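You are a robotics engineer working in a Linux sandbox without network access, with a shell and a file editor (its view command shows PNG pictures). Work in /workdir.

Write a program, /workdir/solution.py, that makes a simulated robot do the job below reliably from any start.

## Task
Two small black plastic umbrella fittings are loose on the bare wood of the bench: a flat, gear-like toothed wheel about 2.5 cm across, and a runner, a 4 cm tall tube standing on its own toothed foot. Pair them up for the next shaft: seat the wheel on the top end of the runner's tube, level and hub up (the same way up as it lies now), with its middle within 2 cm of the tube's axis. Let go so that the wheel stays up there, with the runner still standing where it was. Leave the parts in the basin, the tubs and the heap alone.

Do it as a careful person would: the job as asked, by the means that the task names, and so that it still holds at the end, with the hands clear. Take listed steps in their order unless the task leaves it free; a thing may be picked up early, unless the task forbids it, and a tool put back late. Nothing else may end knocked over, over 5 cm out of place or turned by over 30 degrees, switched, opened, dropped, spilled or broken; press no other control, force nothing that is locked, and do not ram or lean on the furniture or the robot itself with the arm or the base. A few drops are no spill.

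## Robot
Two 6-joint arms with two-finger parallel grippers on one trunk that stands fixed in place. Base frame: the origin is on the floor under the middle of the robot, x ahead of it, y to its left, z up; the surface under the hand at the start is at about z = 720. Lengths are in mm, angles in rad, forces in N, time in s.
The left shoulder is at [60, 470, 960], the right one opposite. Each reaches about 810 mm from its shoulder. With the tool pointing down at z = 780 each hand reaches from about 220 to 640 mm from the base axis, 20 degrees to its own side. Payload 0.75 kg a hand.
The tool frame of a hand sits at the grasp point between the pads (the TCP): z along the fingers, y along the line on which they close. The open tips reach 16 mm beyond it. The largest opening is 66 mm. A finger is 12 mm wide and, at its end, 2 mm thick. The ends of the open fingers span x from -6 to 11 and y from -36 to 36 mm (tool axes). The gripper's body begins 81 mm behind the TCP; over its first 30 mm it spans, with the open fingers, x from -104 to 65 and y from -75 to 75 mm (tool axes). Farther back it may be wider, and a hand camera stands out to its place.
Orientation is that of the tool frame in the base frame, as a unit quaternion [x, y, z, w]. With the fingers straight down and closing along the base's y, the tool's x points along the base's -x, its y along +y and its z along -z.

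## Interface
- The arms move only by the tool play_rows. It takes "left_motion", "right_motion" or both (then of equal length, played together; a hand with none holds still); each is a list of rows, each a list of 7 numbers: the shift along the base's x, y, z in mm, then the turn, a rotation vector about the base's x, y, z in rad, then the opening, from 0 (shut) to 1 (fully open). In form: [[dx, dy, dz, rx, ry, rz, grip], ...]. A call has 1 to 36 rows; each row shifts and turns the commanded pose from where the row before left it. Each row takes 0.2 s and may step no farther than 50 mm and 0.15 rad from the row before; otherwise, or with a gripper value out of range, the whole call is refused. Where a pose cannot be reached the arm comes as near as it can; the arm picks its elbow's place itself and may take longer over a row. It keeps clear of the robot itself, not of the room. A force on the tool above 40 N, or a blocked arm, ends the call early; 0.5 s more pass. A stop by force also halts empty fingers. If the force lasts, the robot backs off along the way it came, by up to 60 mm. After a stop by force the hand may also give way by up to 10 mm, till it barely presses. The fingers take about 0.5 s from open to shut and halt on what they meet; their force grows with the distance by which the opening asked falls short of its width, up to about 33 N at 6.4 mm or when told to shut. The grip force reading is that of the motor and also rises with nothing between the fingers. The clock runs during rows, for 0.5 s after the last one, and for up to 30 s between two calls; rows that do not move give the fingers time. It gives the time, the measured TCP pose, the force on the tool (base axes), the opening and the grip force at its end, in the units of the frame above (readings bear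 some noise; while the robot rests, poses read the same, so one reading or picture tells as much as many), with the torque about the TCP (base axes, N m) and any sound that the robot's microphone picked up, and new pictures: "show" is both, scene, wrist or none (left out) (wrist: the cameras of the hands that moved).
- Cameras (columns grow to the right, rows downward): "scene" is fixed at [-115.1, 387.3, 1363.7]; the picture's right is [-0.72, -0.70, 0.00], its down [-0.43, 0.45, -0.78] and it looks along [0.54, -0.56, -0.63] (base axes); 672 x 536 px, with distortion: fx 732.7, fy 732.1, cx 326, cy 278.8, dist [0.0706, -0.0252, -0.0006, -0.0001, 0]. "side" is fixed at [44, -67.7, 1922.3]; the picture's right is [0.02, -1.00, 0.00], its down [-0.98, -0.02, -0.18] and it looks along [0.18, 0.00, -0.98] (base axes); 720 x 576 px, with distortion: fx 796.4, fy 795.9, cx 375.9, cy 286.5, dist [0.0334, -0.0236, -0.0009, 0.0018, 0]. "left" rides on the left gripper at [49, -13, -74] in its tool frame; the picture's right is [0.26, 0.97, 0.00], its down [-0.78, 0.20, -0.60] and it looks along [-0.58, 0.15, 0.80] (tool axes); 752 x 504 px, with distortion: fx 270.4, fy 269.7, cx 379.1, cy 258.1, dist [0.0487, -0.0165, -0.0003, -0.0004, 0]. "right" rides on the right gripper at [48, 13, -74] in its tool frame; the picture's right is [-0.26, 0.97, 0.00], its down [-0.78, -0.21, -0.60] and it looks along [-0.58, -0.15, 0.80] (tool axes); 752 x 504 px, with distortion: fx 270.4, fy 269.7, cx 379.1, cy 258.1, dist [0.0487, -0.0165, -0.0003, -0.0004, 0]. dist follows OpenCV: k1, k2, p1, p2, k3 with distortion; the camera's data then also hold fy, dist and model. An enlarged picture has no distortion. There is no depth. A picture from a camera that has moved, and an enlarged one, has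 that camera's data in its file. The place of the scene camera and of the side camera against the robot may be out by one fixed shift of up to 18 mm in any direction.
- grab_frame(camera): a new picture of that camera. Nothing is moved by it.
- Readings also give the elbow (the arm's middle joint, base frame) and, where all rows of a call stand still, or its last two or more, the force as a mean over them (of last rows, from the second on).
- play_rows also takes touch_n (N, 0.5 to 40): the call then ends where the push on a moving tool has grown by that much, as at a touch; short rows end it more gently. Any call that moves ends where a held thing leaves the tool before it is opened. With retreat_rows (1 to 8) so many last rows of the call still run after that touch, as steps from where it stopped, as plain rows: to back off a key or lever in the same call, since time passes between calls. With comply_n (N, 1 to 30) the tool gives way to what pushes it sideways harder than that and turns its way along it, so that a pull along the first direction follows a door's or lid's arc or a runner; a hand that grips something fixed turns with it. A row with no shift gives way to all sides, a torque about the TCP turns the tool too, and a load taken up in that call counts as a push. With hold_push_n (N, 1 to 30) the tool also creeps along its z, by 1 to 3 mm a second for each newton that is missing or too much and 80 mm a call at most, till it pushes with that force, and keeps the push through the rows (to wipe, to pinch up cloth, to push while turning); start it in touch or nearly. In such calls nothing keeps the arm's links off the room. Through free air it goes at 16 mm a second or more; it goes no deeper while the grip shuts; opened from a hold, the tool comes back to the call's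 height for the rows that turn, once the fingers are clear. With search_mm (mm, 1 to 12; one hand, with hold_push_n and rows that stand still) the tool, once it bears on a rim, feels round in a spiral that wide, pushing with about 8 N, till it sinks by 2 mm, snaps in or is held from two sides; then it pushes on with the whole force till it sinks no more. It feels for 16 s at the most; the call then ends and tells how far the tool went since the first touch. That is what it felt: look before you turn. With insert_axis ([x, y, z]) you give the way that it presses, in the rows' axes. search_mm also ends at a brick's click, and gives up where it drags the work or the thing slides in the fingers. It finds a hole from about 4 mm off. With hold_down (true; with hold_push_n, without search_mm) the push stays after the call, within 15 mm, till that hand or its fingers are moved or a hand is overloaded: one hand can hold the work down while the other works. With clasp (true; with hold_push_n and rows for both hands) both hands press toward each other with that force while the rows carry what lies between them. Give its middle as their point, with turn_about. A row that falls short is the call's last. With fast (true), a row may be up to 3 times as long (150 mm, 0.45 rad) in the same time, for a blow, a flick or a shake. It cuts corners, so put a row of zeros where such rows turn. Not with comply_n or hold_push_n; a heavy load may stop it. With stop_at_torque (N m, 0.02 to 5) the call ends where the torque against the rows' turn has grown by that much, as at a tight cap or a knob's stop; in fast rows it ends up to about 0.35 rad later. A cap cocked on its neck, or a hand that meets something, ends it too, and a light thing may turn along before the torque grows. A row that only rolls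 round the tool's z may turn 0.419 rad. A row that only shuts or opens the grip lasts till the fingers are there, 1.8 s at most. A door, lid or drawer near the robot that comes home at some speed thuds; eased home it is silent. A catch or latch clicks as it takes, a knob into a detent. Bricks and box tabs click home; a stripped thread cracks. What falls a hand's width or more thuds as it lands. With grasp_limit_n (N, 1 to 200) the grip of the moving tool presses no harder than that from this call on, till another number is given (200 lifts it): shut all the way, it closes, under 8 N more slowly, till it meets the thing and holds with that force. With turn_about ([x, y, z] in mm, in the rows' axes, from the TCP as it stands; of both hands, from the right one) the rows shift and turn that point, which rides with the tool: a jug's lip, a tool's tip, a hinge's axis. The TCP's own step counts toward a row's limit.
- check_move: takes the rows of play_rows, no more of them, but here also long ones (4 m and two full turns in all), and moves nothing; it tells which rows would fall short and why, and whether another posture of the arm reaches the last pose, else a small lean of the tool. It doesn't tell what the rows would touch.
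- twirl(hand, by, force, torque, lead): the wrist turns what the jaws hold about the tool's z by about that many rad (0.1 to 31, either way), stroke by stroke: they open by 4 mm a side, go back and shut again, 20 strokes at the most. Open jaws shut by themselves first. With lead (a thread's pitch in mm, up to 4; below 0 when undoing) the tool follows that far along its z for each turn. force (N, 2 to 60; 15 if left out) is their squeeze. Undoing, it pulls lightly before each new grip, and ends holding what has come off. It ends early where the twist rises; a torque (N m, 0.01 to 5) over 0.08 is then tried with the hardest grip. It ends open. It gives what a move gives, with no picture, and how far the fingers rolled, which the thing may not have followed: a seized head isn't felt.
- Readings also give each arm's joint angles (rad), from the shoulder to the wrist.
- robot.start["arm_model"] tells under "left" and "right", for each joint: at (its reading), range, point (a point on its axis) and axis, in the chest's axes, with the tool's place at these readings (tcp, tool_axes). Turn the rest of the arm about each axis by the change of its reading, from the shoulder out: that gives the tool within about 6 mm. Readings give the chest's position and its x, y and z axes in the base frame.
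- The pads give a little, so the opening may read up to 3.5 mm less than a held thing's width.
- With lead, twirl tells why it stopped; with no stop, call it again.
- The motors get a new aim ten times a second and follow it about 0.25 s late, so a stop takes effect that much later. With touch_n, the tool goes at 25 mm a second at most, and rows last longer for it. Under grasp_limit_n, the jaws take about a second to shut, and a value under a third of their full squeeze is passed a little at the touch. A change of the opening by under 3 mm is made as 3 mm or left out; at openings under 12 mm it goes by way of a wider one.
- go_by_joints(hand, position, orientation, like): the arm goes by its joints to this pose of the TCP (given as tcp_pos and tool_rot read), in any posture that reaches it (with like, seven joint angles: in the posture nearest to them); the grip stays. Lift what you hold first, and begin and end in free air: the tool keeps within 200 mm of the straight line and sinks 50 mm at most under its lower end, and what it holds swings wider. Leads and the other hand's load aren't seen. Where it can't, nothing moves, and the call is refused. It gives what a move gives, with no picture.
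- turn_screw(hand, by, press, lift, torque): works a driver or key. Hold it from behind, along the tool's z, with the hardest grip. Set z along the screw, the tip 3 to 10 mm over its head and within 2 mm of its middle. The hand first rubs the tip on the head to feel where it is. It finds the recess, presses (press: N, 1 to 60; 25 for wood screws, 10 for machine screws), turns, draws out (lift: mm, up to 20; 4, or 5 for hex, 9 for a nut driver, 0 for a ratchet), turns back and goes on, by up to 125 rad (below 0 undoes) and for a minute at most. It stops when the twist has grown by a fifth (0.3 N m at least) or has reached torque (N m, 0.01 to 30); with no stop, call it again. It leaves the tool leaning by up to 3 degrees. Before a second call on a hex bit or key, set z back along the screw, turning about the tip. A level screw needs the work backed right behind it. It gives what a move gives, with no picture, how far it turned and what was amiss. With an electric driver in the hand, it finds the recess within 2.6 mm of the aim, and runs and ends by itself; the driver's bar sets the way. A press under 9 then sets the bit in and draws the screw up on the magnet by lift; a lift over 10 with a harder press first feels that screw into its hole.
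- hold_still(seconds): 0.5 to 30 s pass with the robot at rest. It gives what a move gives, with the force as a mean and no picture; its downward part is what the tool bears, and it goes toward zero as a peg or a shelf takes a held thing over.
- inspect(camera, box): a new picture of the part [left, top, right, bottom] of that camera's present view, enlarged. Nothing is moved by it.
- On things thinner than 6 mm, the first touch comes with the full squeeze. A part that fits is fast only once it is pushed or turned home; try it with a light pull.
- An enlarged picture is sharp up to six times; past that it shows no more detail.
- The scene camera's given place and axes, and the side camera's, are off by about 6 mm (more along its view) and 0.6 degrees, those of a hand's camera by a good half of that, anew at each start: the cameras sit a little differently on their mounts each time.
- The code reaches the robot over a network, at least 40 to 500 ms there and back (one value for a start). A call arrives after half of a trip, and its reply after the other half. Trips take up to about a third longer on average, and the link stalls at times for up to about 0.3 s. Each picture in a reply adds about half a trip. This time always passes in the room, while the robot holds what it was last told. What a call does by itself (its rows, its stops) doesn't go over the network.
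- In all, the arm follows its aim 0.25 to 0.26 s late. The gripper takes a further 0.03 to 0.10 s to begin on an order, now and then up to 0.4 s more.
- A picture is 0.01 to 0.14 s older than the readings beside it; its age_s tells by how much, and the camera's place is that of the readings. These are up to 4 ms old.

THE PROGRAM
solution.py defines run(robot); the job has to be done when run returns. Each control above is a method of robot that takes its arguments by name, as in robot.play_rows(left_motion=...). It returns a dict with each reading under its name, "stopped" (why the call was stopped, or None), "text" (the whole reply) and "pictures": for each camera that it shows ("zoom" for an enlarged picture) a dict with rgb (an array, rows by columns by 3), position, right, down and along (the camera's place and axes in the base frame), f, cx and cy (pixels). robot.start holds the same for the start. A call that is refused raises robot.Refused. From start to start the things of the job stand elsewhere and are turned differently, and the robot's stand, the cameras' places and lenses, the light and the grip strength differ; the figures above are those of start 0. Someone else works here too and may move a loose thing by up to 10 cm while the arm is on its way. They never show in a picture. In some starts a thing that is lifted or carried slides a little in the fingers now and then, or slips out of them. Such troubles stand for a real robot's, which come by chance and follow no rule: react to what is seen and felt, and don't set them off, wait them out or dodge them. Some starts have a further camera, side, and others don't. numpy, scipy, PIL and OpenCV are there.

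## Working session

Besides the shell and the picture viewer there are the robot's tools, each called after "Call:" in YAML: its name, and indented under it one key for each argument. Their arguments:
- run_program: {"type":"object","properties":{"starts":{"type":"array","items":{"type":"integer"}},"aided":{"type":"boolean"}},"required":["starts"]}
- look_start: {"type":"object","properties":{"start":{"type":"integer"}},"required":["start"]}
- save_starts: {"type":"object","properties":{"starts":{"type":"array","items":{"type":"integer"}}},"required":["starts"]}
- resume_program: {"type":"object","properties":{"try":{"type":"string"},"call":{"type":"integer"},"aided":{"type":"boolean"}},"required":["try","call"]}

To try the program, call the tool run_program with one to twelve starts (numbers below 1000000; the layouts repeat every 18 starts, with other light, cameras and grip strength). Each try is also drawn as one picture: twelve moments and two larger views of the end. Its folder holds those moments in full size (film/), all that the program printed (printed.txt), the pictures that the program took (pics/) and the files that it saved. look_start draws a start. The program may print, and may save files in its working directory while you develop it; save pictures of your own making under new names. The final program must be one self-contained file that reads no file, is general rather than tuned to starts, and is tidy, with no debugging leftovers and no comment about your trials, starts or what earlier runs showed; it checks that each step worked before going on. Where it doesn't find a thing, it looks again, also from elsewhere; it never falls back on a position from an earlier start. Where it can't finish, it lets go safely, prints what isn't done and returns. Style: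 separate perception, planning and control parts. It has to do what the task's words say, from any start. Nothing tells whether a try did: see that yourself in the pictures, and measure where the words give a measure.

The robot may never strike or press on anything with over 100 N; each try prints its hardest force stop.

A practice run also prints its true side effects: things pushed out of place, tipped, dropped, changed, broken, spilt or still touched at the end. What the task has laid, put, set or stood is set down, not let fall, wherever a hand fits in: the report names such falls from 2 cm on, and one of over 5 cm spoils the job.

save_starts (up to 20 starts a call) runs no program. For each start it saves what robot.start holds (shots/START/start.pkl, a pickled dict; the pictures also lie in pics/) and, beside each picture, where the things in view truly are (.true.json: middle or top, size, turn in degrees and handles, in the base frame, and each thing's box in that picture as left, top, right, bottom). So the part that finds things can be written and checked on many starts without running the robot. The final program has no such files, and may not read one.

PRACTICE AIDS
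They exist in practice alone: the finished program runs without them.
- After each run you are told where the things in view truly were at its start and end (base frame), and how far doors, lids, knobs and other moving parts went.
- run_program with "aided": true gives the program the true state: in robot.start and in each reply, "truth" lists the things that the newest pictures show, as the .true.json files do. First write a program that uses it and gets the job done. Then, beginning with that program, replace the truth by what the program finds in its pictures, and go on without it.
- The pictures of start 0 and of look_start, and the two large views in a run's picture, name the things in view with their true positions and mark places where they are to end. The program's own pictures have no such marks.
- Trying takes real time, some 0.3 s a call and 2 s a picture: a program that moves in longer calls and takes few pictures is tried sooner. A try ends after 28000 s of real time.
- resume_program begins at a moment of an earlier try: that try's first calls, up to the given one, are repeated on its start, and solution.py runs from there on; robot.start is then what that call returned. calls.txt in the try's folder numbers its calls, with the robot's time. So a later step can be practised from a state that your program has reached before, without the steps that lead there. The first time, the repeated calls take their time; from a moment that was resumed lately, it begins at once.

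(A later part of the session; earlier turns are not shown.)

```bash
cd /workdir; cat src/b2_cameras.py src/c_planning.py
```

```text
class Camera:
    """A fixed camera."""

    DEPTH_FACTORS = (1.0,)
    LEAN_DOUBT = 0.01
    PLACE_DOUBT = 30.0

    def __init__(self, robot, name):
        self.robot, self.name = robot, name
        self.whole = View.of(robot.start["pictures"][name])

    def _view(self, picture):
        return View.of(picture)

    def _grounded(self, view, fitting, pose):
        """The pose of a seen fitting, given that it rests on the bench."""
        rest = fitting.resting(settling(pose.axis) @ pose.rotation)
        middle = view.slide_to_level(pose.apply(fitting.middle), BENCH_Z + rest.apply(fitting.middle)[2])
        return rest.shifted((middle[0], middle[1], BENCH_Z))

    def frame(self):
        return self._view(self.robot.grab_frame(camera=self.name)["pictures"][self.name])

    def close_up(self, solids, margin):
        """An enlarged view of the solids and a margin around them."""
        corners, size = np.vstack(solids), self.whole.size
        pixels = self.whole.project(corners)
        low, high = pixels.min(axis=0), pixels.max(axis=0)
        wanted = high - low + 2.4 * margin * self.whole.scale(corners.mean(axis=0))
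        extent = np.floor(size * np.clip((wanted / size).max(), 0.17, 0.99))
        corner = np.clip(np.round((low + high - extent) / 2), 0, size - extent - 1)
        box = [int(value) for value in (*corner, *(corner + extent))]
        return self._view(self.robot.inspect(camera=self.name, box=box)["pictures"]["zoom"])

    def spot_runner(self, bench):
        """Search the whole picture and note where the runner stands; tells whether it was found."""
        for place in likely_places(self.frame(), RUNNER, self.DEPTH_FACTORS)[:4]:
            view = self.close_up(RUNNER.solids(Pose(place)), 22.0)
            fit = identify(view, RUNNER, Pose(place), 15.0, self.LEAN_DOUBT)
            if fit is not None:
                bench.runner = self._grounded(view, RUNNER, fit.pose).position
                return True
        return False

    def spot_wheel(self, bench):
        """The same for the wheel, which may have fallen any way up, and against the runner."""
        for place in likely_places(self.frame(), WHEEL, self.DEPTH_FACTORS)[:4]:
            view = self.close_up(RUNNER.solids(Pose(place)), 25.0)
            runner = find_fitting(view, RUNNER, Pose(place), 35.0, self.LEAN_DOUBT)
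            if runner.quality > GOOD_FIT:
                view.hide(RUNNER.solids(runner.pose))
                bench.runner = self._grounded(view, RUNNER, runner.pose).position
            fit = find_fitting(view, WHEEL, Pose(place), 15.0, self.LEAN_DOUBT)
            if fit.quality < SURE_FIT:
                fit = best_fit([fit, find_fallen_wheel(view, place, 25.0)])
            fit = right_way_up(view, fit, self.LEAN_DOUBT)
            if confirmed(view, WHEEL, fit, self.LEAN_DOUBT):
                bench.wheel = self._grounded(view, WHEEL, fit.pose)
                bench.clutter = WHEEL.footprint(bench.wheel) + clutter_around(view, WHEEL, fit.pose)
                return True
        return False

    def sees_wheel_seated(self, runner):
        view = self.close_up(PAIR.solids(runner), self.PLACE_DOUBT)
        return is_seated(view, runner, self.PLACE_DOUBT, self.LEAN_DOUBT)


class HandCamera(Camera):
    """A camera on a hand. It also tells how the hand truly leans, against things that rest on the bench."""

    DEPTH_FACTORS = (0.8, 0.9, 1.0, 1.12, 1.25)
    LEAN_DOUBT = 0.06
    PLACE_DOUBT = 12.0

    def __init__(self, robot, arm):
        super().__init__(robot, arm.side)
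        self.arm = arm
        self.mount = arm.reading.inverse() @ self.whole.pose
        self.correction = np.eye(3)
        self.calibrated = False
        self.grip = None

    @property
    def tool(self):
        """The tool's pose, as well as it is known."""
        return Pose(self.arm.reading.position, self.correction @ self.arm.reading.rotation)

    def _view(self, picture):
        view = View.of(picture)
        view.pose = self.tool @ self.mount
        return view

    def _grounded(self, view, fitting, pose):
        """Correct the hand's lean so that a seen fitting rests as it must; gives the fitting's pose then."""
        local = self.mount @ view.pose.inverse() @ pose
        self.correction = settling((self.tool @ local).axis) @ self.correction
        return self.tool @ local

    def _masked(self, view):
        view.hide(Fingers(self.arm.width).solids(self.tool))
        if self.grip is not None:
            view.hide(WHEEL.solids(self.tool @ self.grip))
        return view

    def _aimed(self, solids, margin):
        self.whole.pose = self.tool @ self.mount
        return super().close_up(solids, margin)

    def frame(self):
        return self._masked(super().frame())

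    def close_up(self, solids, margin):
        return self._masked(self._aimed(solids, margin))

    def calibrate(self):
        """Find where the camera truly sits against the empty fingers."""
        fingers = Fingers(self.arm.width)
        tips = [self.tool.apply(fingers.section(side, back)) for side in (-1, 1) for back in (0.0, 18.0)]
        view = self._aimed(tips, 8.0)
        fit = best_fit(fit_edges(view, fingers, guess, 0.01, WIDE_SPREADS)
                       for guess in best_shifts(view, fingers, self.tool, 9.0, 4))
        if fit.quality > FAIR_FIT:
            self.mount, self.calibrated = fit.pose.inverse() @ view.pose, True

    def sight(self, fitting, guess):
        """The pose of a fitting that rests on the bench near a guess, or None."""
        doubt = self.LEAN_DOUBT
        view = self.close_up(fitting.solids(guess), 10.0)
        fit = fit_edges(view, fitting, guess, doubt, WIDE_SPREADS)
        if fit.quality < SURE_FIT:
            fit = confirmed(view, fitting, best_fit([fit, find_fitting(view, fitting, guess, 10.0, doubt)]), doubt)
        if fit is None:
            view = self.close_up(fitting.solids(guess), 40.0)
            fit = identify(view, fitting, guess, 40.0, doubt)
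        return None if fit is None else self._grounded(view, fitting, fit.pose)

    def sight_held(self):
        """Follow the wheel in the fingers; tells whether it is still there."""
        guess = self.tool @ self.grip
        view = self._aimed(WHEEL.solids(guess), 10.0)
        view.hide(Fingers(self.arm.width).solids(self.tool))
        fit = track_fitting(view, WHEEL, guess)
        if fit.quality > FAIR_FIT:
            self.grip = self.tool.inverse() @ fit.pose
        return fit.quality > FAIR_FIT


# ---------------------------------------------------------------------------
# Planning: which hand, how it leans, and the ways between
# ---------------------------------------------------------------------------

APPROACH_OPENING = 36.0
HOVER_HEIGHT = 70.0
SEAT_HOVER_HEIGHT = 25.0
PLATFORM_FRONT, PLATFORM_TOP = 175.0, 850.0
SEATING_TILTS = np.radians([6, 12, 18, 24, 30, 36, 42])
TILTS = np.r_[np.radians([-40, -30, -15]), SEATING_TILTS, np.radians(50)]
SWIVELS = np.radians(np.arange(-150, 151, 15))
REGRASP_COST = 9.0
ON_EDGE = np.pi / 2
# How far a wheel may be tipped when it is laid down, and what that costs in further grasps. One that
# has fallen hub down is turned back in two steps, standing on its edge in between.
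LAYING_TIPS = ((0.0, 0.0), (0.3, 2.0), (-0.3, 2.0), (ON_EDGE, 25.0), (-ON_EDGE, 25.0), (np.pi, 60.0))


@dataclass
class Stance:
    """A pose of one hand's tool, and how awkward it is."""
    side: str
    tool: Pose
    cost: float


class Linkage:
    """The joints of one arm."""

    JOINTS = [0, 1, 3, 4, 5, 6]

    def __init__(self, start, side):
        model = start["arm_model"][side]
        chest = Pose(start["chest position"], np.transpose(start["chest axes"]))
        self.side = side
        self.angles = np.array(model["at"])[self.JOINTS]
        self.points = chest.apply(model["point"])[self.JOINTS]
        self.axes = unit(np.array(model["axis"])[self.JOINTS] @ chest.rotation.T)
        self.tcp = chest.apply(model["tcp"])
        self.shoulder, elbow, wrist = self.points[[1, 2, 4]]
        self.lengths = np.linalg.norm([elbow - self.shoulder, wrist - elbow, self.tcp - wrist], axis=1)

    def jacobian(self, readings):
        """The tool's shift and turn for each radian of each joint."""
        moved, points, axes = Pose((0, 0, 0)), [], []
        for point, axis, angle in zip(self.points, self.axes, np.array(readings)[self.JOINTS] - self.angles):
            points.append(moved.apply(point))
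            axes.append(moved.rotation @ axis)
            moved = moved @ Pose((0, 0, 0)).turned(turn(axis * angle), point)
        return np.c_[np.cross(axes, moved.apply(self.tcp) - points), axes].T

    def bearing(self, point):
        return np.arctan2(point[1] - self.shoulder[1], point[0] - self.shoulder[0])

    def swivel(self, tool):
        """How far the tool's heading is turned from the arm's own direction."""
        heading = np.arctan2(-tool.rotation[0, 1], tool.rotation[1, 1])
        return wrapped(heading - self.bearing(tool.position))

    def strain(self, tool):
        """The cost of a stretched or folded arm and of a straight or twisted wrist."""
        upper, fore, hand = self.lengths
        wrist = tool.position - hand * tool.axis
        span = np.linalg.norm(wrist - self.shoulder)
        if not 180 < span < 0.96 * (upper + fore):
            return np.inf
        slope, bearing = np.arcsin((wrist - self.shoulder)[2] / span), self.bearing(wrist)
        rise = slope + np.arccos((upper ** 2 + span ** 2 - fore ** 2) / (2 * upper * span))
        elbow = self.shoulder + ring(upper * np.cos(rise), upper * np.sin(rise), [bearing])[0]
        bend = np.arccos(unit(wrist - elbow) @ tool.axis)
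        return (shortfall(rise, 0.5, 0.19, 0.12) + shortfall(bend, 0.65, 0.3, 0.15)
                + shortfall(-bend, -1.8, -2.05, 0.15) + (self.swivel(tool) / 1.4) ** 2)


def shortfall(value, wanted, least, scale):
    """A cost that begins where a value falls below what is wanted, and is endless below the least."""
    return np.inf if value < least else (max(wanted - value, 0.0) / scale) ** 2


def tool_rotation(heading, tilt):
    """Fingers down, then tipped forward along the heading so that the camera comes underneath."""
    return turn(UP * heading) @ turn((0, np.pi - tilt, 0))


def nominal_grip(tilt):
    """The wheel's pose in the tool's frame, with its rim between the fingertips and level at this tilt."""
    rotation = tool_rotation(0.0, tilt).T
    return Pose(Fingers.middle - UP * 5.0 - rotation @ (UP * 4.3), rotation)


def level_tilt(grip):
    """The tilt of the tool at which a held wheel is level and hub up."""
    return float(np.arctan2(-grip.axis[0], -grip.axis[2]))


def grasp(wheel, rotation):
    """The pose of a tool, so rotated, that has the wheel's rim as deep in its fingers as the bench allows."""
    tool = Pose(wheel.apply(UP * 4.3) - rotation @ (Fingers.middle - UP * 5.0), rotation)
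    tips = tool.apply(Fingers(0.0).section(1, 0.0))
    return tool.shifted(UP * max(WHEEL.footprint(wheel)[2] - tips[:, 2].min(), 0.0))


def hand_boxes():
    """Boxes in the tool's frame that hold the hand and its camera's line of sight."""
    fingers = Fingers(APPROACH_OPENING)
    solids = [np.vstack([fingers.section(side, back), fingers.section(side, back + 6)])
              for side in (-1, 1) for back in range(0, 66, 6)]
    solids += [(centre - 6, centre + 6) for centre in np.linspace((10, 0, 3), (45, 0, -65), 8)]
    solids += [((-40, -75, -111), (35, 75, -81)), ((-35, -55, -81), (30, 55, -50)), ((33, -30, -95), (64, 30, -74)),
               ((-110, -35, -140), (-35, 35, -98)), ((-45, -45, -200), (45, 45, -111))]
    return np.array([(np.min(solid, axis=0), np.max(solid, axis=0)) for solid in solids], float)


HAND_BOXES = hand_boxes()
HAND_CORNERS = np.array([corner for box in HAND_BOXES[-5:] for corner in itertools.product(*box.T)])


def hand_distances(tool, points):
    local = tool.inverse().apply(points)[:, None]
    outside = np.maximum(np.maximum(HAND_BOXES[:, 0] - local, local - HAND_BOXES[:, 1]), 0.0)
    return np.linalg.norm(outside, axis=-1).min(axis=1)


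def runner_clearance(tool, runner):
    heights, radii = (5.0, 14.0, 22.0, 30.0, 38.0), (11.5, 7.5, 7.5, 7.5, 8.0)
    return (hand_distances(tool, runner + np.outer(heights, UP)) - radii).min()


def platform_clearance(tool):
    """The room between the hand and the platform that the arms stand on."""
    x, _, z = tool.apply(HAND_CORNERS).T
    return np.hypot(np.maximum(x - PLATFORM_FRONT, 0.0), np.maximum(z - PLATFORM_TOP, 0.0)).min()


def backed_off(tool, height):
    """A pose on the way in: straight above at first, and farther up also drawn back, to see well."""
    return tool.shifted(UP * height - tool.axis * (1, 1, 0) * max(height - SEAT_HOVER_HEIGHT, 0.0))


def stance_cost(linkage, tool, hover, runner=None, clutter=()):
    """The cost of coming down to a pose from a height, past the runner and any points of clutter."""
    cost = max(linkage.strain(tool), linkage.strain(backed_off(tool, hover)))
    if cost == np.inf:
        return cost
    way = [backed_off(tool, height) for height in np.linspace(0.0, hover, 4)]
    cost += shortfall(min(map(platform_clearance, way)), 40.0, 12.0, 10.0)
    cost += shortfall(tool.apply(HAND_CORNERS)[:, 2].min() - BENCH_Z, 30.0, 5.0, 10.0)
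    if runner is not None:
        cost += shortfall(min(runner_clearance(pose, runner) for pose in way), 28.0, 2.0, 8.0)
    if len(clutter):
        cost += shortfall(hand_distances(tool, clutter).min(), 8.0, 0.0, 2.0)
    return cost


def stances(linkage, hold, place, hover, runner=None):
    """The workable ways to bring a level frame, which the tool holds at a pose, to a place."""
    swivel = linkage.swivel(Pose(place) @ hold.inverse())
    tools = [Pose(place, turn(UP * (wanted - swivel))) @ hold.inverse() for wanted in SWIVELS]
    options = [Stance(linkage.side, tool, stance_cost(linkage, tool, hover, runner)) for tool in tools]
    return [stance for stance in options if stance.cost < np.inf]


def seating_stances(linkage, grip, runner):
    """The ways to seat a held wheel. The camera sees best under it with the hand tipped a little."""
    tilt = level_tilt(grip)
    if not 0.0 < tilt < TILTS.max() + 0.05:
        return []
    return [Stance(stance.side, stance.tool, stance.cost + ((tilt - 0.33) / 0.22) ** 2)
            for stance in stances(linkage, grip, runner + UP * RUNNER.height, SEAT_HOVER_HEIGHT)]


def laying_stances(linkage, grip, place, runner):
    """The ways to lay a held wheel on the bench, tipped about the line on which the fingers close."""
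    closing = unit(grip.rotation[1] * (1, 1, 0))
    options = []
    for tip, price in LAYING_TIPS:
        wanted = wrapped(level_tilt(grip) - tip)
        tilt = np.clip(wanted, TILTS.min(), TILTS.max())
        if abs(wanted - tilt) > 0.12:
            continue
        hold = grip @ WHEEL.resting(turn(closing * (tip + wanted - tilt))).inverse()
        for stance in stances(linkage, hold, place, HOVER_HEIGHT, runner):
            stance.cost += price + 20.0 * abs(wanted - tilt)
            if abs(tip) == ON_EDGE:
                swing = turn(stance.tool.rotation[:, 1] * (tilt + np.sign(tip) * 0.66))
                stance.cost += stance_cost(linkage, stance.tool.turned(swing, Fingers.middle), HOVER_HEIGHT, runner)
            options.append(stance)
    return [stance for stance in options if stance.cost < np.inf]


def least_cost(options):
    return min([stance.cost for stance in options] + [100.0])


def cheapest(priced):
    return min(priced, key=lambda pair: pair[0])[1] if priced else None


def plan_way(linkage, start, goal):
    """Poses that lead from one hovering pose to another, high enough to clear the platform."""
    def heading(pose):
        return linkage.bearing(pose.position) + linkage.swivel(pose)

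    swing = heading(goal) - heading(start)
    unswung = Pose(goal.position, turn(-UP * swing) @ goal.rotation)
    straight = [start] + start.way_to(unswung, 25.0, 0.06, abs(swing) / 0.09)
    straight = [Pose(pose.position, turn(UP * swing * share) @ pose.rotation)
                for pose, share in zip(straight, np.linspace(0.0, 1.0, len(straight)))]
    room = min(platform_clearance(start), platform_clearance(goal), 25.0) - 2.0
    for floor in min(start.position[2], goal.position[2]) + np.arange(0.0, 120.0, 20.0):
        way = [pose.shifted(UP * max(floor - pose.position[2], 0.0)) for pose in straight]
        if min(map(platform_clearance, way)) >= room:
            break
    return way + [goal]


def way_cost(linkage, start, goal):
    way = plan_way(linkage, start, goal)
    return 0.02 * len(way) + 0.5 * min(max(map(linkage.strain, way)), 12.0)


def plan_grasp(linkages, bench):
    """The best stance to take the wheel in, counting what it costs to go on with that grip."""
    @functools.lru_cache(maxsize=None)
    def onward_cost(linkage, degrees):
        grip = nominal_grip(np.radians(degrees))
        place = np.array([400.0, 200.0 * SIDES[linkage.side], BENCH_Z])
        return min(least_cost(seating_stances(linkage, grip, bench.runner)),
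                   least_cost(laying_stances(linkage, grip, place, None)) + REGRASP_COST)

    priced = []
    for linkage, tilt, swivel in itertools.product(linkages, TILTS, SWIVELS):
        rotation = tool_rotation(linkage.bearing(bench.wheel.position) + swivel, tilt)
        if abs(rotation[:, 1] @ bench.wheel.axis) < 0.14:
            tool = grasp(bench.wheel, rotation)
            cost = stance_cost(linkage, tool, HOVER_HEIGHT, bench.runner, bench.clutter)
            if cost < np.inf:
                degrees = round(np.degrees(level_tilt(tool.inverse() @ bench.wheel)))
                priced.append((cost + onward_cost(linkage, degrees), Stance(linkage.side, tool, cost)))
    return cheapest(priced)


def plan_seating(linkage, grip, runner, start):
    """The best stance to seat the held wheel in, coming from a start pose."""
    return cheapest([(stance.cost + way_cost(linkage, start, backed_off(stance.tool, SEAT_HOVER_HEIGHT)), stance)
                     for stance in seating_stances(linkage, grip, runner)])


def plan_laying(linkage, grip, linkages, runner, places, start):
    """The best stance to lay the held wheel on one of the places, from where some hand can seat it."""
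    seater, seating_grip = min(itertools.product(linkages, map(nominal_grip, SEATING_TILTS)),
                               key=lambda pair: least_cost(seating_stances(*pair, runner)))
    priced = []
    for place in places:
        onward = least_cost(stances(seater, seating_grip, place, HOVER_HEIGHT, runner))
        priced += [(stance.cost + onward, stance) for stance in laying_stances(linkage, grip, place, runner)]
    return cheapest([(cost + way_cost(linkage, start, backed_off(stance.tool, HOVER_HEIGHT)), stance)
                     for cost, stance in sorted(priced, key=lambda pair: pair[0])[:20]])
```

```bash
cd /workdir; cat src/d_control.py; cat dev/hooks.py dev/sc_drop.py; cat dev/lg.sh dev/show.py
```

```text
# ---------------------------------------------------------------------------
# Control: the arms, and the steps of the job
# ---------------------------------------------------------------------------

FULL_OPENING = 66.0
GRIP_FORCE = 20.0
LEAST_HELD_WIDTH = 5.0
ATTEMPTS = 12
VIEWPOINTS = ((320.0, 230.0), (440.0, 150.0), (330.0, 40.0))


class Setback(Exception):
    """A step didn't work; the job goes on from what is seen."""


class Unfinished(Exception):
    """The job can't be finished."""


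class Arm:
    """Brings an arm's readings to a wanted pose.

    Friction makes each joint stop short of its command by bias + play one way
    and bias - play the other. Both are learned, and added to the command.
    """

    BIAS = np.array([0.0, -0.028, -0.009, 0.0, 0.0, 0.0])
    PLAY = np.array([0.003, 0.023, 0.006, 0.004, 0.0045, 0.004])
    SAG = 26.0
    WEIGHTS = np.array([1.0, 1.0, 1.0, 200.0, 200.0, 200.0])

    def __init__(self, robot, side):
        self.robot, self.side = robot, side
        self.linkage = Linkage(robot.start, side)
        self._read(robot.start)
        self.command, self.opening = self.reading, self.width
        self.start_afresh()

    def start_afresh(self):
        """Once the arm has been held back, neither its command nor the friction learned can be trusted."""
        self.command_known = False
        self.bias, self.play, self.moves = self.BIAS, self.PLAY, 0

    def _read(self, reply):
        rotation = Rotation.from_quat(reply[f"{self.side}_tool_rot"]).as_matrix()
        self.reading = Pose(reply[f"{self.side}_tcp_pos"], rotation)
        self.width = reply[f"{self.side}_gripper_width"]
        self.joints = reply[f"{self.side}_joint angles"]
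        self.jacobian = self.linkage.jacobian(self.joints)

    def _joint_step(self, goal):
        weighted = self.jacobian * self.WEIGHTS[:, None]
        return np.linalg.solve(weighted.T @ weighted + 25.0 * np.eye(6),
                               weighted.T @ (self.WEIGHTS * self.reading.step_to(goal)))

    def _send(self, commands, **options):
        steps = []
        for command in commands:
            for pose in self.command.way_to(command, 30.0, 0.13):
                steps.append(self.command.step_to(pose).tolist())
                self.command = pose
        rows = [step + [min(self.opening / FULL_OPENING, 1.0)] for step in steps]
        for first in range(0, len(rows), 36):
            reply = self.robot.play_rows(**{f"{self.side}_motion": rows[first:first + 36]}, **options)
            self._read(reply)
            if reply["stopped"]:
                self.start_afresh()
                self.command = self.reading.stepped(self.jacobian @ self.bias)
                raise Setback(f"the {self.side} arm was stopped: {reply['stopped']}")

    def _reset_command(self, pose):
        """Rows only add to the command, so it is given outright whenever it isn't known."""
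        try:
            reply = self.robot.go_by_joints(hand=self.side, position=pose.position.tolist(), like=list(self.joints),
                                            orientation=Rotation.from_matrix(pose.rotation).as_quat().tolist())
        except self.robot.Refused:
            return
        self._read(reply)
        self.command, self.command_known = pose, True

    def sweep(self, way):
        """Follow a long way through free air, never below it."""
        if not self.command_known:
            self._reset_command(way[0].shifted(UP * self.SAG))
        self._send([pose.shifted(UP * self.SAG) for pose in way] + [way[-1].shifted(UP * self.SAG)])

    def move(self, goal):
        """Go a short way, gently and to about a millimetre."""
        sense = np.clip(self._joint_step(goal) / 0.002, -1.0, 1.0)
        lead = self.jacobian @ (self.bias + sense * self.play)
        self._send([pose.stepped(lead) for pose in (self.reading, *self.reading.way_to(goal, 8.0, 0.04, 2), goal)])
        miss = np.clip(self._joint_step(goal), -0.03, 0.03) * np.abs(sense)
        self.moves += 1
        self.bias = self.bias + (0.35 + 0.4 / self.moves) * miss
        self.play = np.clip(self.play + 0.15 * sense * miss, 0.3 * self.PLAY, 2.0 * self.PLAY)

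    def lower_until_held(self, depth):
        """Go down in small steps until something bears the hand; tells whether it came to that."""
        start = self.reading.position[2] - self.command.position[2]
        for _ in range(int(depth / 4.0)):
            self._send([self.command.shifted(-UP * 2.0), self.command.shifted(-UP * 4.0)])
            if self.reading.position[2] - self.command.position[2] - start > 6.0:
                return True
        return False

    def set_opening(self, opening):
        self.opening = opening
        self._send([self.command], grasp_limit_n=GRIP_FORCE)


class Hand:
    """An arm that is steered by its camera."""

    def __init__(self, robot, side):
        self.side = side
        self.arm = Arm(robot, side)
        self.camera = HandCamera(robot, self.arm)
        self.linkage = self.arm.linkage

    @property
    def tool(self):
        return self.camera.tool

    @property
    def holds_wheel(self):
        return self.camera.grip is not None

    def _as_read(self, tool):
        return Pose(tool.position, self.camera.correction.T @ tool.rotation)

    def move(self, tool):
        self.arm.move(self._as_read(tool))

    def risen(self):
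        """The present pose, or the one above it where the fingertips clear the runner."""
        tips = self.tool.apply(Fingers.middle)[2] - BENCH_Z
        return self.tool.shifted(UP * max(HOVER_HEIGHT - tips, 0.0))

    def rise(self):
        if self.risen().position[2] > self.tool.position[2] + 5.0:
            self.move(self.risen())

    def travel(self, tool):
        self.rise()
        self.arm.sweep([self._as_read(pose) for pose in plan_way(self.linkage, self.risen(), tool)])

    def park(self):
        self.travel(Pose((380.0, 420.0 * SIDES[self.side], 940.0), tool_rotation(0.0, 0.0)))

    def release(self):
        self.camera.grip = None
        self.arm.set_opening(APPROACH_OPENING)

    def check_hold(self):
        """Make sure that the wheel is still between the fingers, and note how it sits there."""
        if self.arm.width < LEAST_HELD_WIDTH or not self.camera.sight_held():
            raise Setback("the wheel isn't in the fingers as it should be")

    def close_in(self, aim, pause_at=0.0):
        """Come down on the pose that aim() gives, asking it anew after each step.

        Touching may stop the hand just short of it, so each further landing may end a little higher.
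        """
        landings = 0
        for _ in range(20):
            goal = aim()
            if self.linkage.strain(goal) == np.inf:
                raise Setback("the arm can't reach the place in this stance")
            step = self.tool.step_to(goal)
            aside, height, twist = np.linalg.norm(step[:2]), -step[2], np.linalg.norm(step[3:])
            if aside > 2.4 or twist > 0.04:
                stop = max(0.42 * height, min(2.0 * aside + 60.0 * twist, 18.0))
            elif height > 10.0:
                stop = 0.3 * height
            elif height > 1.3 * max(landings, 1):
                stop, landings = 0.3, landings + 1
            else:
                return
            if height > pause_at + 12.0:
                stop = max(stop, pause_at)
            too_low = height < min(stop - 3.0, 10.0)
            stage = self.tool.shifted(UP * (stop - height)) if too_low else backed_off(goal, stop)
            self.move(stage)
            if np.linalg.norm(self.tool.position - stage.position) > 15.0:
                break
        self.arm.start_afresh()
        raise Setback("the hand didn't settle where it was wanted")


class Job:
    """Finds the fittings, takes the wheel and seats it on the runner."""

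    def __init__(self, robot):
        self.setbacks = (Setback, robot.Refused)
        self.hands = {side: Hand(robot, side) for side in SIDES}
        self.linkages = [hand.linkage for hand in self.hands.values()]
        self.cameras = [Camera(robot, name) for name in ("scene", "side") if name in robot.start["pictures"]]
        self.bench = Bench()
        self.hand = None

    @property
    def holding(self):
        return self.hand is not None and self.hand.holds_wheel

    def do(self):
        for _ in range(ATTEMPTS):
            try:
                self.get_ready()
                if not self.holding:
                    self.take_wheel()
                if self.deliver_wheel():
                    return
            except self.setbacks as setback:
                print(f"Trying again: {setback}.")
        raise Unfinished("no attempt worked")

    def withdraw(self):
        """Put down what is held and take the hands away."""
        try:
            if self.holding:
                self.lay_wheel_down()
            self.employ(None)
        except (Unfinished, *self.setbacks) as setback:
            print(f"The hand couldn't withdraw: {setback}.")

    def employ(self, hand):
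        """Only one hand is over the bench at a time."""
        if self.hand not in (None, hand):
            self.hand.park()
        self.hand = hand

    def get_ready(self):
        """Clear the view of the bench or, in the middle of the work, find out what the hand still holds."""
        if self.hand is None:
            for hand in self.hands.values():
                hand.park()
            return
        if self.holding:
            self.hand.arm.set_opening(0.0)
            if self.hand.arm.width < LEAST_HELD_WIDTH:
                self.hand.release()
            elif not self.hand.camera.sight_held():
                self.lay_wheel_down()
        self.hand.rise()

    def lookouts(self):
        """The cameras to search with, moving the arms out of the way or to new viewpoints in between."""
        if self.hand is not None:
            yield self.hand.camera
        yield from self.cameras
        if self.hand is not None and not self.holding:
            self.employ(None)
            yield from self.cameras
        for hand in [self.hand] if self.holding else self.hands.values():
            self.employ(hand)
            for x, y in VIEWPOINTS:
                place = np.array([x, y * SIDES[hand.side], BENCH_Z + 150.0])
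                hand.travel(Pose(place, tool_rotation(hand.linkage.bearing(place), 0.0)))
                yield hand.camera
                yield from self.cameras

    def locate(self, fitting):
        spot = Camera.spot_wheel if fitting is WHEEL else Camera.spot_runner
        if not any(spot(camera, self.bench) for camera in self.lookouts()):
            raise Unfinished(f"the {fitting.name} wasn't found")

    def take_wheel(self):
        bench = self.bench
        if bench.runner is None:
            self.locate(RUNNER)
        self.locate(WHEEL)
        stance = plan_grasp(self.linkages, bench)
        if stance is None:
            raise Unfinished("neither hand can reach the wheel")
        hand = self.hands[stance.side]
        self.employ(hand)
        hand.travel(backed_off(stance.tool, HOVER_HEIGHT))
        if not hand.camera.calibrated:
            hand.camera.calibrate()
        hand.release()
        wheel = bench.wheel

        def aim():
            nonlocal wheel
            before, wheel = wheel, hand.camera.sight(WHEEL, wheel)
            if wheel is None:
                raise Setback("the wheel isn't where it was")
            goal = grasp(wheel, stance.tool.rotation)
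            if hand.tool.position[2] - goal.position[2] > RUNNER.height:
                self.check_way_down(goal, wheel.position, stance.cost)
            elif np.linalg.norm(wheel.position - before.position) > 12.0:
                raise Setback("the wheel has moved away under the hand")
            return goal

        hand.close_in(aim, pause_at=RUNNER.height + 10.0)
        hand.camera.grip = hand.tool.inverse() @ wheel
        hand.arm.set_opening(0.0)
        try:
            hand.check_hold()
        except Setback:
            hand.release()
            raise

    def check_way_down(self, goal, wheel, planned_cost):
        """Make sure that a runner close by isn't more in the hand's way than the plan allowed for."""
        if np.linalg.norm(self.bench.runner - wheel) < 170.0 and self.hand.camera.spot_runner(self.bench):
            if stance_cost(self.hand.linkage, goal, HOVER_HEIGHT, self.bench.runner) > planned_cost + 5.0:
                raise Setback("the runner is in the way")

    def deliver_wheel(self):
        """Seat the held wheel, or pass it on by way of the bench; tells whether it is seated."""
        hand = self.hand
        stance = plan_seating(hand.linkage, hand.camera.grip, self.bench.runner, hand.risen())
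        if stance is None:
            self.lay_wheel_down()
            return False
        hand.travel(backed_off(stance.tool, SEAT_HOVER_HEIGHT))
        runner = Pose(self.bench.runner)

        def aim():
            nonlocal runner
            hand.check_hold()
            runner = hand.camera.sight(RUNNER, runner)
            if runner is None:
                self.locate(RUNNER)
                raise Setback("the runner isn't where it was")
            self.bench.runner = runner.position
            wheel = hand.tool @ hand.camera.grip
            seat = Pose(runner.apply(UP * RUNNER.height), righting(wheel.axis) @ wheel.rotation)
            return seat @ hand.camera.grip.inverse()

        hand.close_in(aim)
        hand.release()
        hand.move(hand.tool.shifted(UP * SEAT_HOVER_HEIGHT))
        seated = hand.camera.sees_wheel_seated(runner)
        self.employ(None)
        if not (any(camera.sees_wheel_seated(runner) for camera in self.cameras) or seated):
            raise Setback("the wheel didn't stay on the runner")
        return True

    def lay_wheel_down(self):
        hand = self.hand
        places = np.vstack([BenchMap(camera.frame(), BENCH_Z).bare_places(42.0) for camera in self.cameras])
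        places = places[::max(len(places) // 120, 1)]
        stance = plan_laying(hand.linkage, hand.camera.grip, self.linkages, self.bench.runner, places, hand.risen())
        if stance is None:
            raise Unfinished("there is no free place for the wheel")
        hand.travel(backed_off(stance.tool, HOVER_HEIGHT))
        for height in (30.0, 12.0):
            hand.move(backed_off(stance.tool, height))
        if not hand.arm.lower_until_held(40.0):
            raise Setback("the bench wasn't felt under the wheel")
        hand.release()
        hand.rise()


def run(robot):
    job = Job(robot)
    try:
        job.do()
        print("The wheel is seated on the runner.")
    except Unfinished as reason:
        job.withdraw()
        print(f"Not done: the wheel isn't seated on the runner, as {reason}.")


# ---- dev hooks ----
import pickle as _pk, time as _tm
np.set_printoptions(precision=1, suppress=True, linewidth=200)
_p = print; _F = open('log.txt', 'w')
def print(*a): _p(*a, file=_F, flush=True)
_LOG = []; _S = dict(t=0.0, n=0, truth=None)
def _wrap(name):
    f = globals()[name]
    def g(view, model, guess, *a):
        t0 = _tm.process_time(); r = f(view, model, guess, *a)
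        _LOG.append(dict(kind=name, rgb=cv2.imencode('.png', view.rgb)[1] if not _LOG or _S.get('v') is not view else None, pose=(view.pose.position, view.pose.rotation), focal=view.focal, centre=view.centre, radial=view.radial,
                         hidden=cv2.imencode('.png', view.hidden)[1], model=getattr(model, 'name', 'fingers'), guess=(guess.position, guess.rotation), args=a, fit=(r.pose.position, r.pose.rotation), q=r.quality, call=_S['n']))
        _S['v'] = view
        print(f'  [{len(_LOG)-1}] {name[:5]} {getattr(model,"name","")} q {r.quality:.2f} at {r.pose.position} d {r.pose.position-guess.position} lean {np.degrees(lean(r.pose.axis)):.1f} px/mm {view.scale(r.pose.position):.1f} {_tm.process_time()-t0:.1f}s')
        return r
    globals()[name] = g
_ffw = find_fallen_wheel
def _ff(view, model, guess, reach): return _ffw(view, guess.position, reach)
_wrap('_ff')
def find_fallen_wheel(view, place, reach): return _ff(view, WHEEL, Pose(place), reach)
_wrap('find_fitting'); _wrap('track_fitting')
_fe = fit_edges; _wrap('fit_edges'); _fe_logged = fit_edges
import sys as _sys
def fit_edges(*a):
    return (_fe_logged if _sys._getframe(1).f_code.co_name in ('sight', 'confirmed', 'is_seated', 'right_way_up') else _fe)(*a)
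_MOVES = []
_mv = Arm.move
def _move(self, goal):
    st = self.reading.step_to(goal); j = self._joint_step(goal)
    r0 = self.reading; c0 = self.command; J0 = self.jacobian; _mv(self, goal); _MOVES.append(dict(side=self.side, need=j, lag=self._joint_step(self.command), miss=self._joint_step(goal), q=self.joints, J=self.jacobian, J0=J0, step=st, cart=goal.step_to(self.reading), lagc=self.reading.step_to(self.command), t=_S['t'])); e = goal.step_to(self.reading)
    print(f' move {st[:3]} {np.degrees(st[3:])} -> miss {e[:3]} {np.degrees(e[3:])} | j {np.round(j*1e3).astype(int)} jm {self._joint_step(goal)*1e3} b {np.round(self.bias*1e3).astype(int)} p {np.round(self.play*1e3).astype(int)}')
Arm.move = _move
_sw = Arm.sweep
def _sweep(self, way):
    _sw(self, way); e = way[-1].step_to(self.reading)
    print(f' sweep {self.side} to {way[-1].position} n {len(way)} miss {e[:3]} {np.degrees(e[3:])}')
Arm.sweep = _sweep
_cal = HandCamera.calibrate
def _calib(self):
    m = self.mount; _cal(self); e = m.step_to(self.mount); print(' calib', self.calibrated, e[:3], np.degrees(e[3:]))
HandCamera.calibrate = _calib
_sh = HandCamera.sight_held
def _held(self):
    r = _sh(self); print('  grip', self.grip.position, 'axis', np.round(self.grip.axis*57.3,1), 'w', self.arm.width); return r
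HandCamera.sight_held = _held
_is = is_seated
def is_seated(*a):
    n = len(_LOG); r = _is(*a)
    if len(_LOG) < n + 3: print(' seated?', r, 'no outline'); return r
    w, ru = Pose(*_LOG[-3]['fit']), Pose(*_LOG[-1]['fit']); o = ru.inverse() @ w
    print(' seated?', r, o.position - UP*RUNNER.height, '%.1f deg q %.2f (flip %.2f) %.2f' % (np.degrees(lean(o.axis)), _LOG[-3]['q'], _LOG[-2]['q'], _LOG[-1]['q'])); return r
_pg = plan_grasp
def plan_grasp(l, b):
    s = _pg(l, b)
    if s: print('plan', s.side, 'tilt %.0f cost %.1f' % (180-np.degrees(lean(s.tool.axis)), s.cost), 'swivel %.0f' % np.degrees([x for x in l if x.side == s.side][0].swivel(s.tool)), b.wheel.position, 'lean %.0f' % np.degrees(lean(b.wheel.axis)), 'lt %.0f' % np.degrees(level_tilt(s.tool.inverse() @ b.wheel)), b.runner, 'clutter', len(b.clutter))
    return s
_pl = plan_laying
def plan_laying(l, g, *a):
    s = _pl(l, g, *a)
    if s: print('lay', s.side, 'tilt %.0f cost %.1f' % (180-np.degrees(lean(s.tool.axis)), s.cost), 'swivel %.0f' % np.degrees(l.swivel(s.tool)), (s.tool @ g).position, 'lean %.0f' % np.degrees(lean((s.tool @ g).axis)))
    return s
class _Spy:
    def __init__(self, robot): self._r = robot; self.start = robot.start; self.Refused = robot.Refused
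    def __getattr__(self, name):
        def call(**k):
            r = getattr(self._r, name)(**k); _S['n'] += 1; _S['t'] = r.get('time_s', _S['t'])
            if r.get('stopped'): print('STOPPED', _S['n'], r['stopped'])
            if 'grasp_limit_n' in k: print(' grip call', _S['n'], 't', _S['t'], [(r[h+'_gripper_width'], r[h+'_grasp_force']) for h in SIDES])
            for t in r.get('truth') or []:
                if 'notch' in t['name'] or 'runner' in t['name']:
                    v = (t['centre'], t.get('tilt'))
                    if _S.get(t['name']) != v: _S[t['name']] = v; print('   TRUTH', t['name'][:14], v)
            return r
        return call
_run = run
def run(robot):
    try: _run(_Spy(robot))
    finally:
        print('calls', _S['n'], 'time', _S['t']); _pk.dump(_LOG, open('fits.pkl', 'wb')); _F.close(); _pk.dump(_MOVES, open('moves.pkl', 'wb'))
        _p('\n'.join(l for l in open('log.txt').read().split('\n') if l[:1] not in (' ', '') or 'seated?' in l)[-600:])


# ---- scenario: let the wheel fall once, somewhere on the way to the runner ----
_do0 = Job.do
def _do(self):
    rng = np.random.default_rng(int(abs(self.hands['left'].arm.reading.position[0]) * 10) + 2)
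    self.get_ready()
    for _ in range(3):
        try: self.take_wheel(); break
        except Setback as s: print('setback', s); self.get_ready()
    hand = self.hand; hand.rise()
    here = hand.tool
    for _ in range(200):
        share = rng.uniform(0.0, 0.9)
        to = here.shifted((self.bench.runner - here.position) * (1, 1, 0) * share + UP * rng.uniform(0, 15))
        tip = rng.choice([-1, 1]) * rng.uniform(0.4, 0.9)
        to = to.turned(turn(-to.rotation[:, 1] * tip), Fingers.middle)
        if (hand.linkage.strain(to) < 10 and platform_clearance(to) > 25 and runner_clearance(to, self.bench.runner) > 20
                and to.apply(HAND_CORNERS)[:, 2].min() > BENCH_Z + 50 and np.linalg.norm((to.apply(Fingers.middle) - self.bench.runner)[:2]) > 45):
            try: hand.travel(to)
            except Setback as s: print('setback', s)
            break
    print('DROP at', hand.tool.position, 'lean %.0f' % np.degrees(lean((hand.tool @ hand.camera.grip).axis)))
    hand.arm.set_opening(40.0)
    _do0(self)
Job.do = _do
#!/bin/sh
# usage: lg.sh run [from] [to]
grep -v "^  grip " runs/$1/log.txt | sed 's/ | j .*//' | cut -c1-170 | sed -n "${2:-1},${3:-200}p"
import pickle,sys
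exec(''.join(open(f'src/{n}.py').read() for n in ('a_head','b_perception')))
np.set_printoptions(precision=1,suppress=True,linewidth=200)
def load(run):
    L=pickle.load(open(f'runs/{run}/fits.pkl','rb')); rgb=None
    for e in L:
        if e['rgb'] is not None: rgb=cv2.imdecode(e['rgb'],1)
        v=View(rgb,Pose(*e['pose']),e['focal'],e['centre'],e['radial']); v.hidden=cv2.imdecode(e['hidden'],0); e['view']=v
        e['m']={'wheel':WHEEL,'runner':RUNNER}.get(e['model'])
    return L
def draw(v,m,pose,guess=None,label=''):
    im=(255*(v.rgb[:,:,::-1]/255.)**0.7).astype(np.uint8).copy()
    cs,_=cv2.findContours(v.hidden,cv2.RETR_LIST,cv2.CHAIN_APPROX_NONE); cv2.drawContours(im,cs,-1,(255,128,0),1)
    for p in v.project(pose.apply(placed_edges(v,m,pose)[0])): cv2.circle(im,tuple(np.round(p*16).astype(int).tolist()),14,(0,255,0),-1,cv2.LINE_AA,4)
    if guess is not None: cv2.drawMarker(im,tuple(v.project(guess.position).astype(int).tolist()),(0,0,255))
    cv2.putText(im,label,(5,25),0,0.8,(0,255,255),2)
    return cv2.resize(im,(640,int(640*im.shape[0]/im.shape[1])),interpolation=cv2.INTER_AREA)
def sheet(ims,name='dev/a.png',n=3):
    h=max(i.shape[0] for i in ims); ims=[np.pad(i,((0,h-i.shape[0]),(0,0),(0,0))) for i in ims]
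    while len(ims)>n and len(ims)%n: ims.append(ims[0]*0)
    cv2.imwrite(name,np.vstack([np.hstack(ims[k:k+n]) for k in range(0,len(ims),n)]))
if __name__=='__main__':
    ims=[]
    for a in sys.argv[1:]:
        if 'start' in a: L=load(a); continue
        e=L[int(a)]; ims.append(draw(e['view'],e['m'],Pose(*e['fit']),Pose(*e['guess']),f"{a} {e['model']} {e['q']:.2f}"))
    sheet(ims)
```

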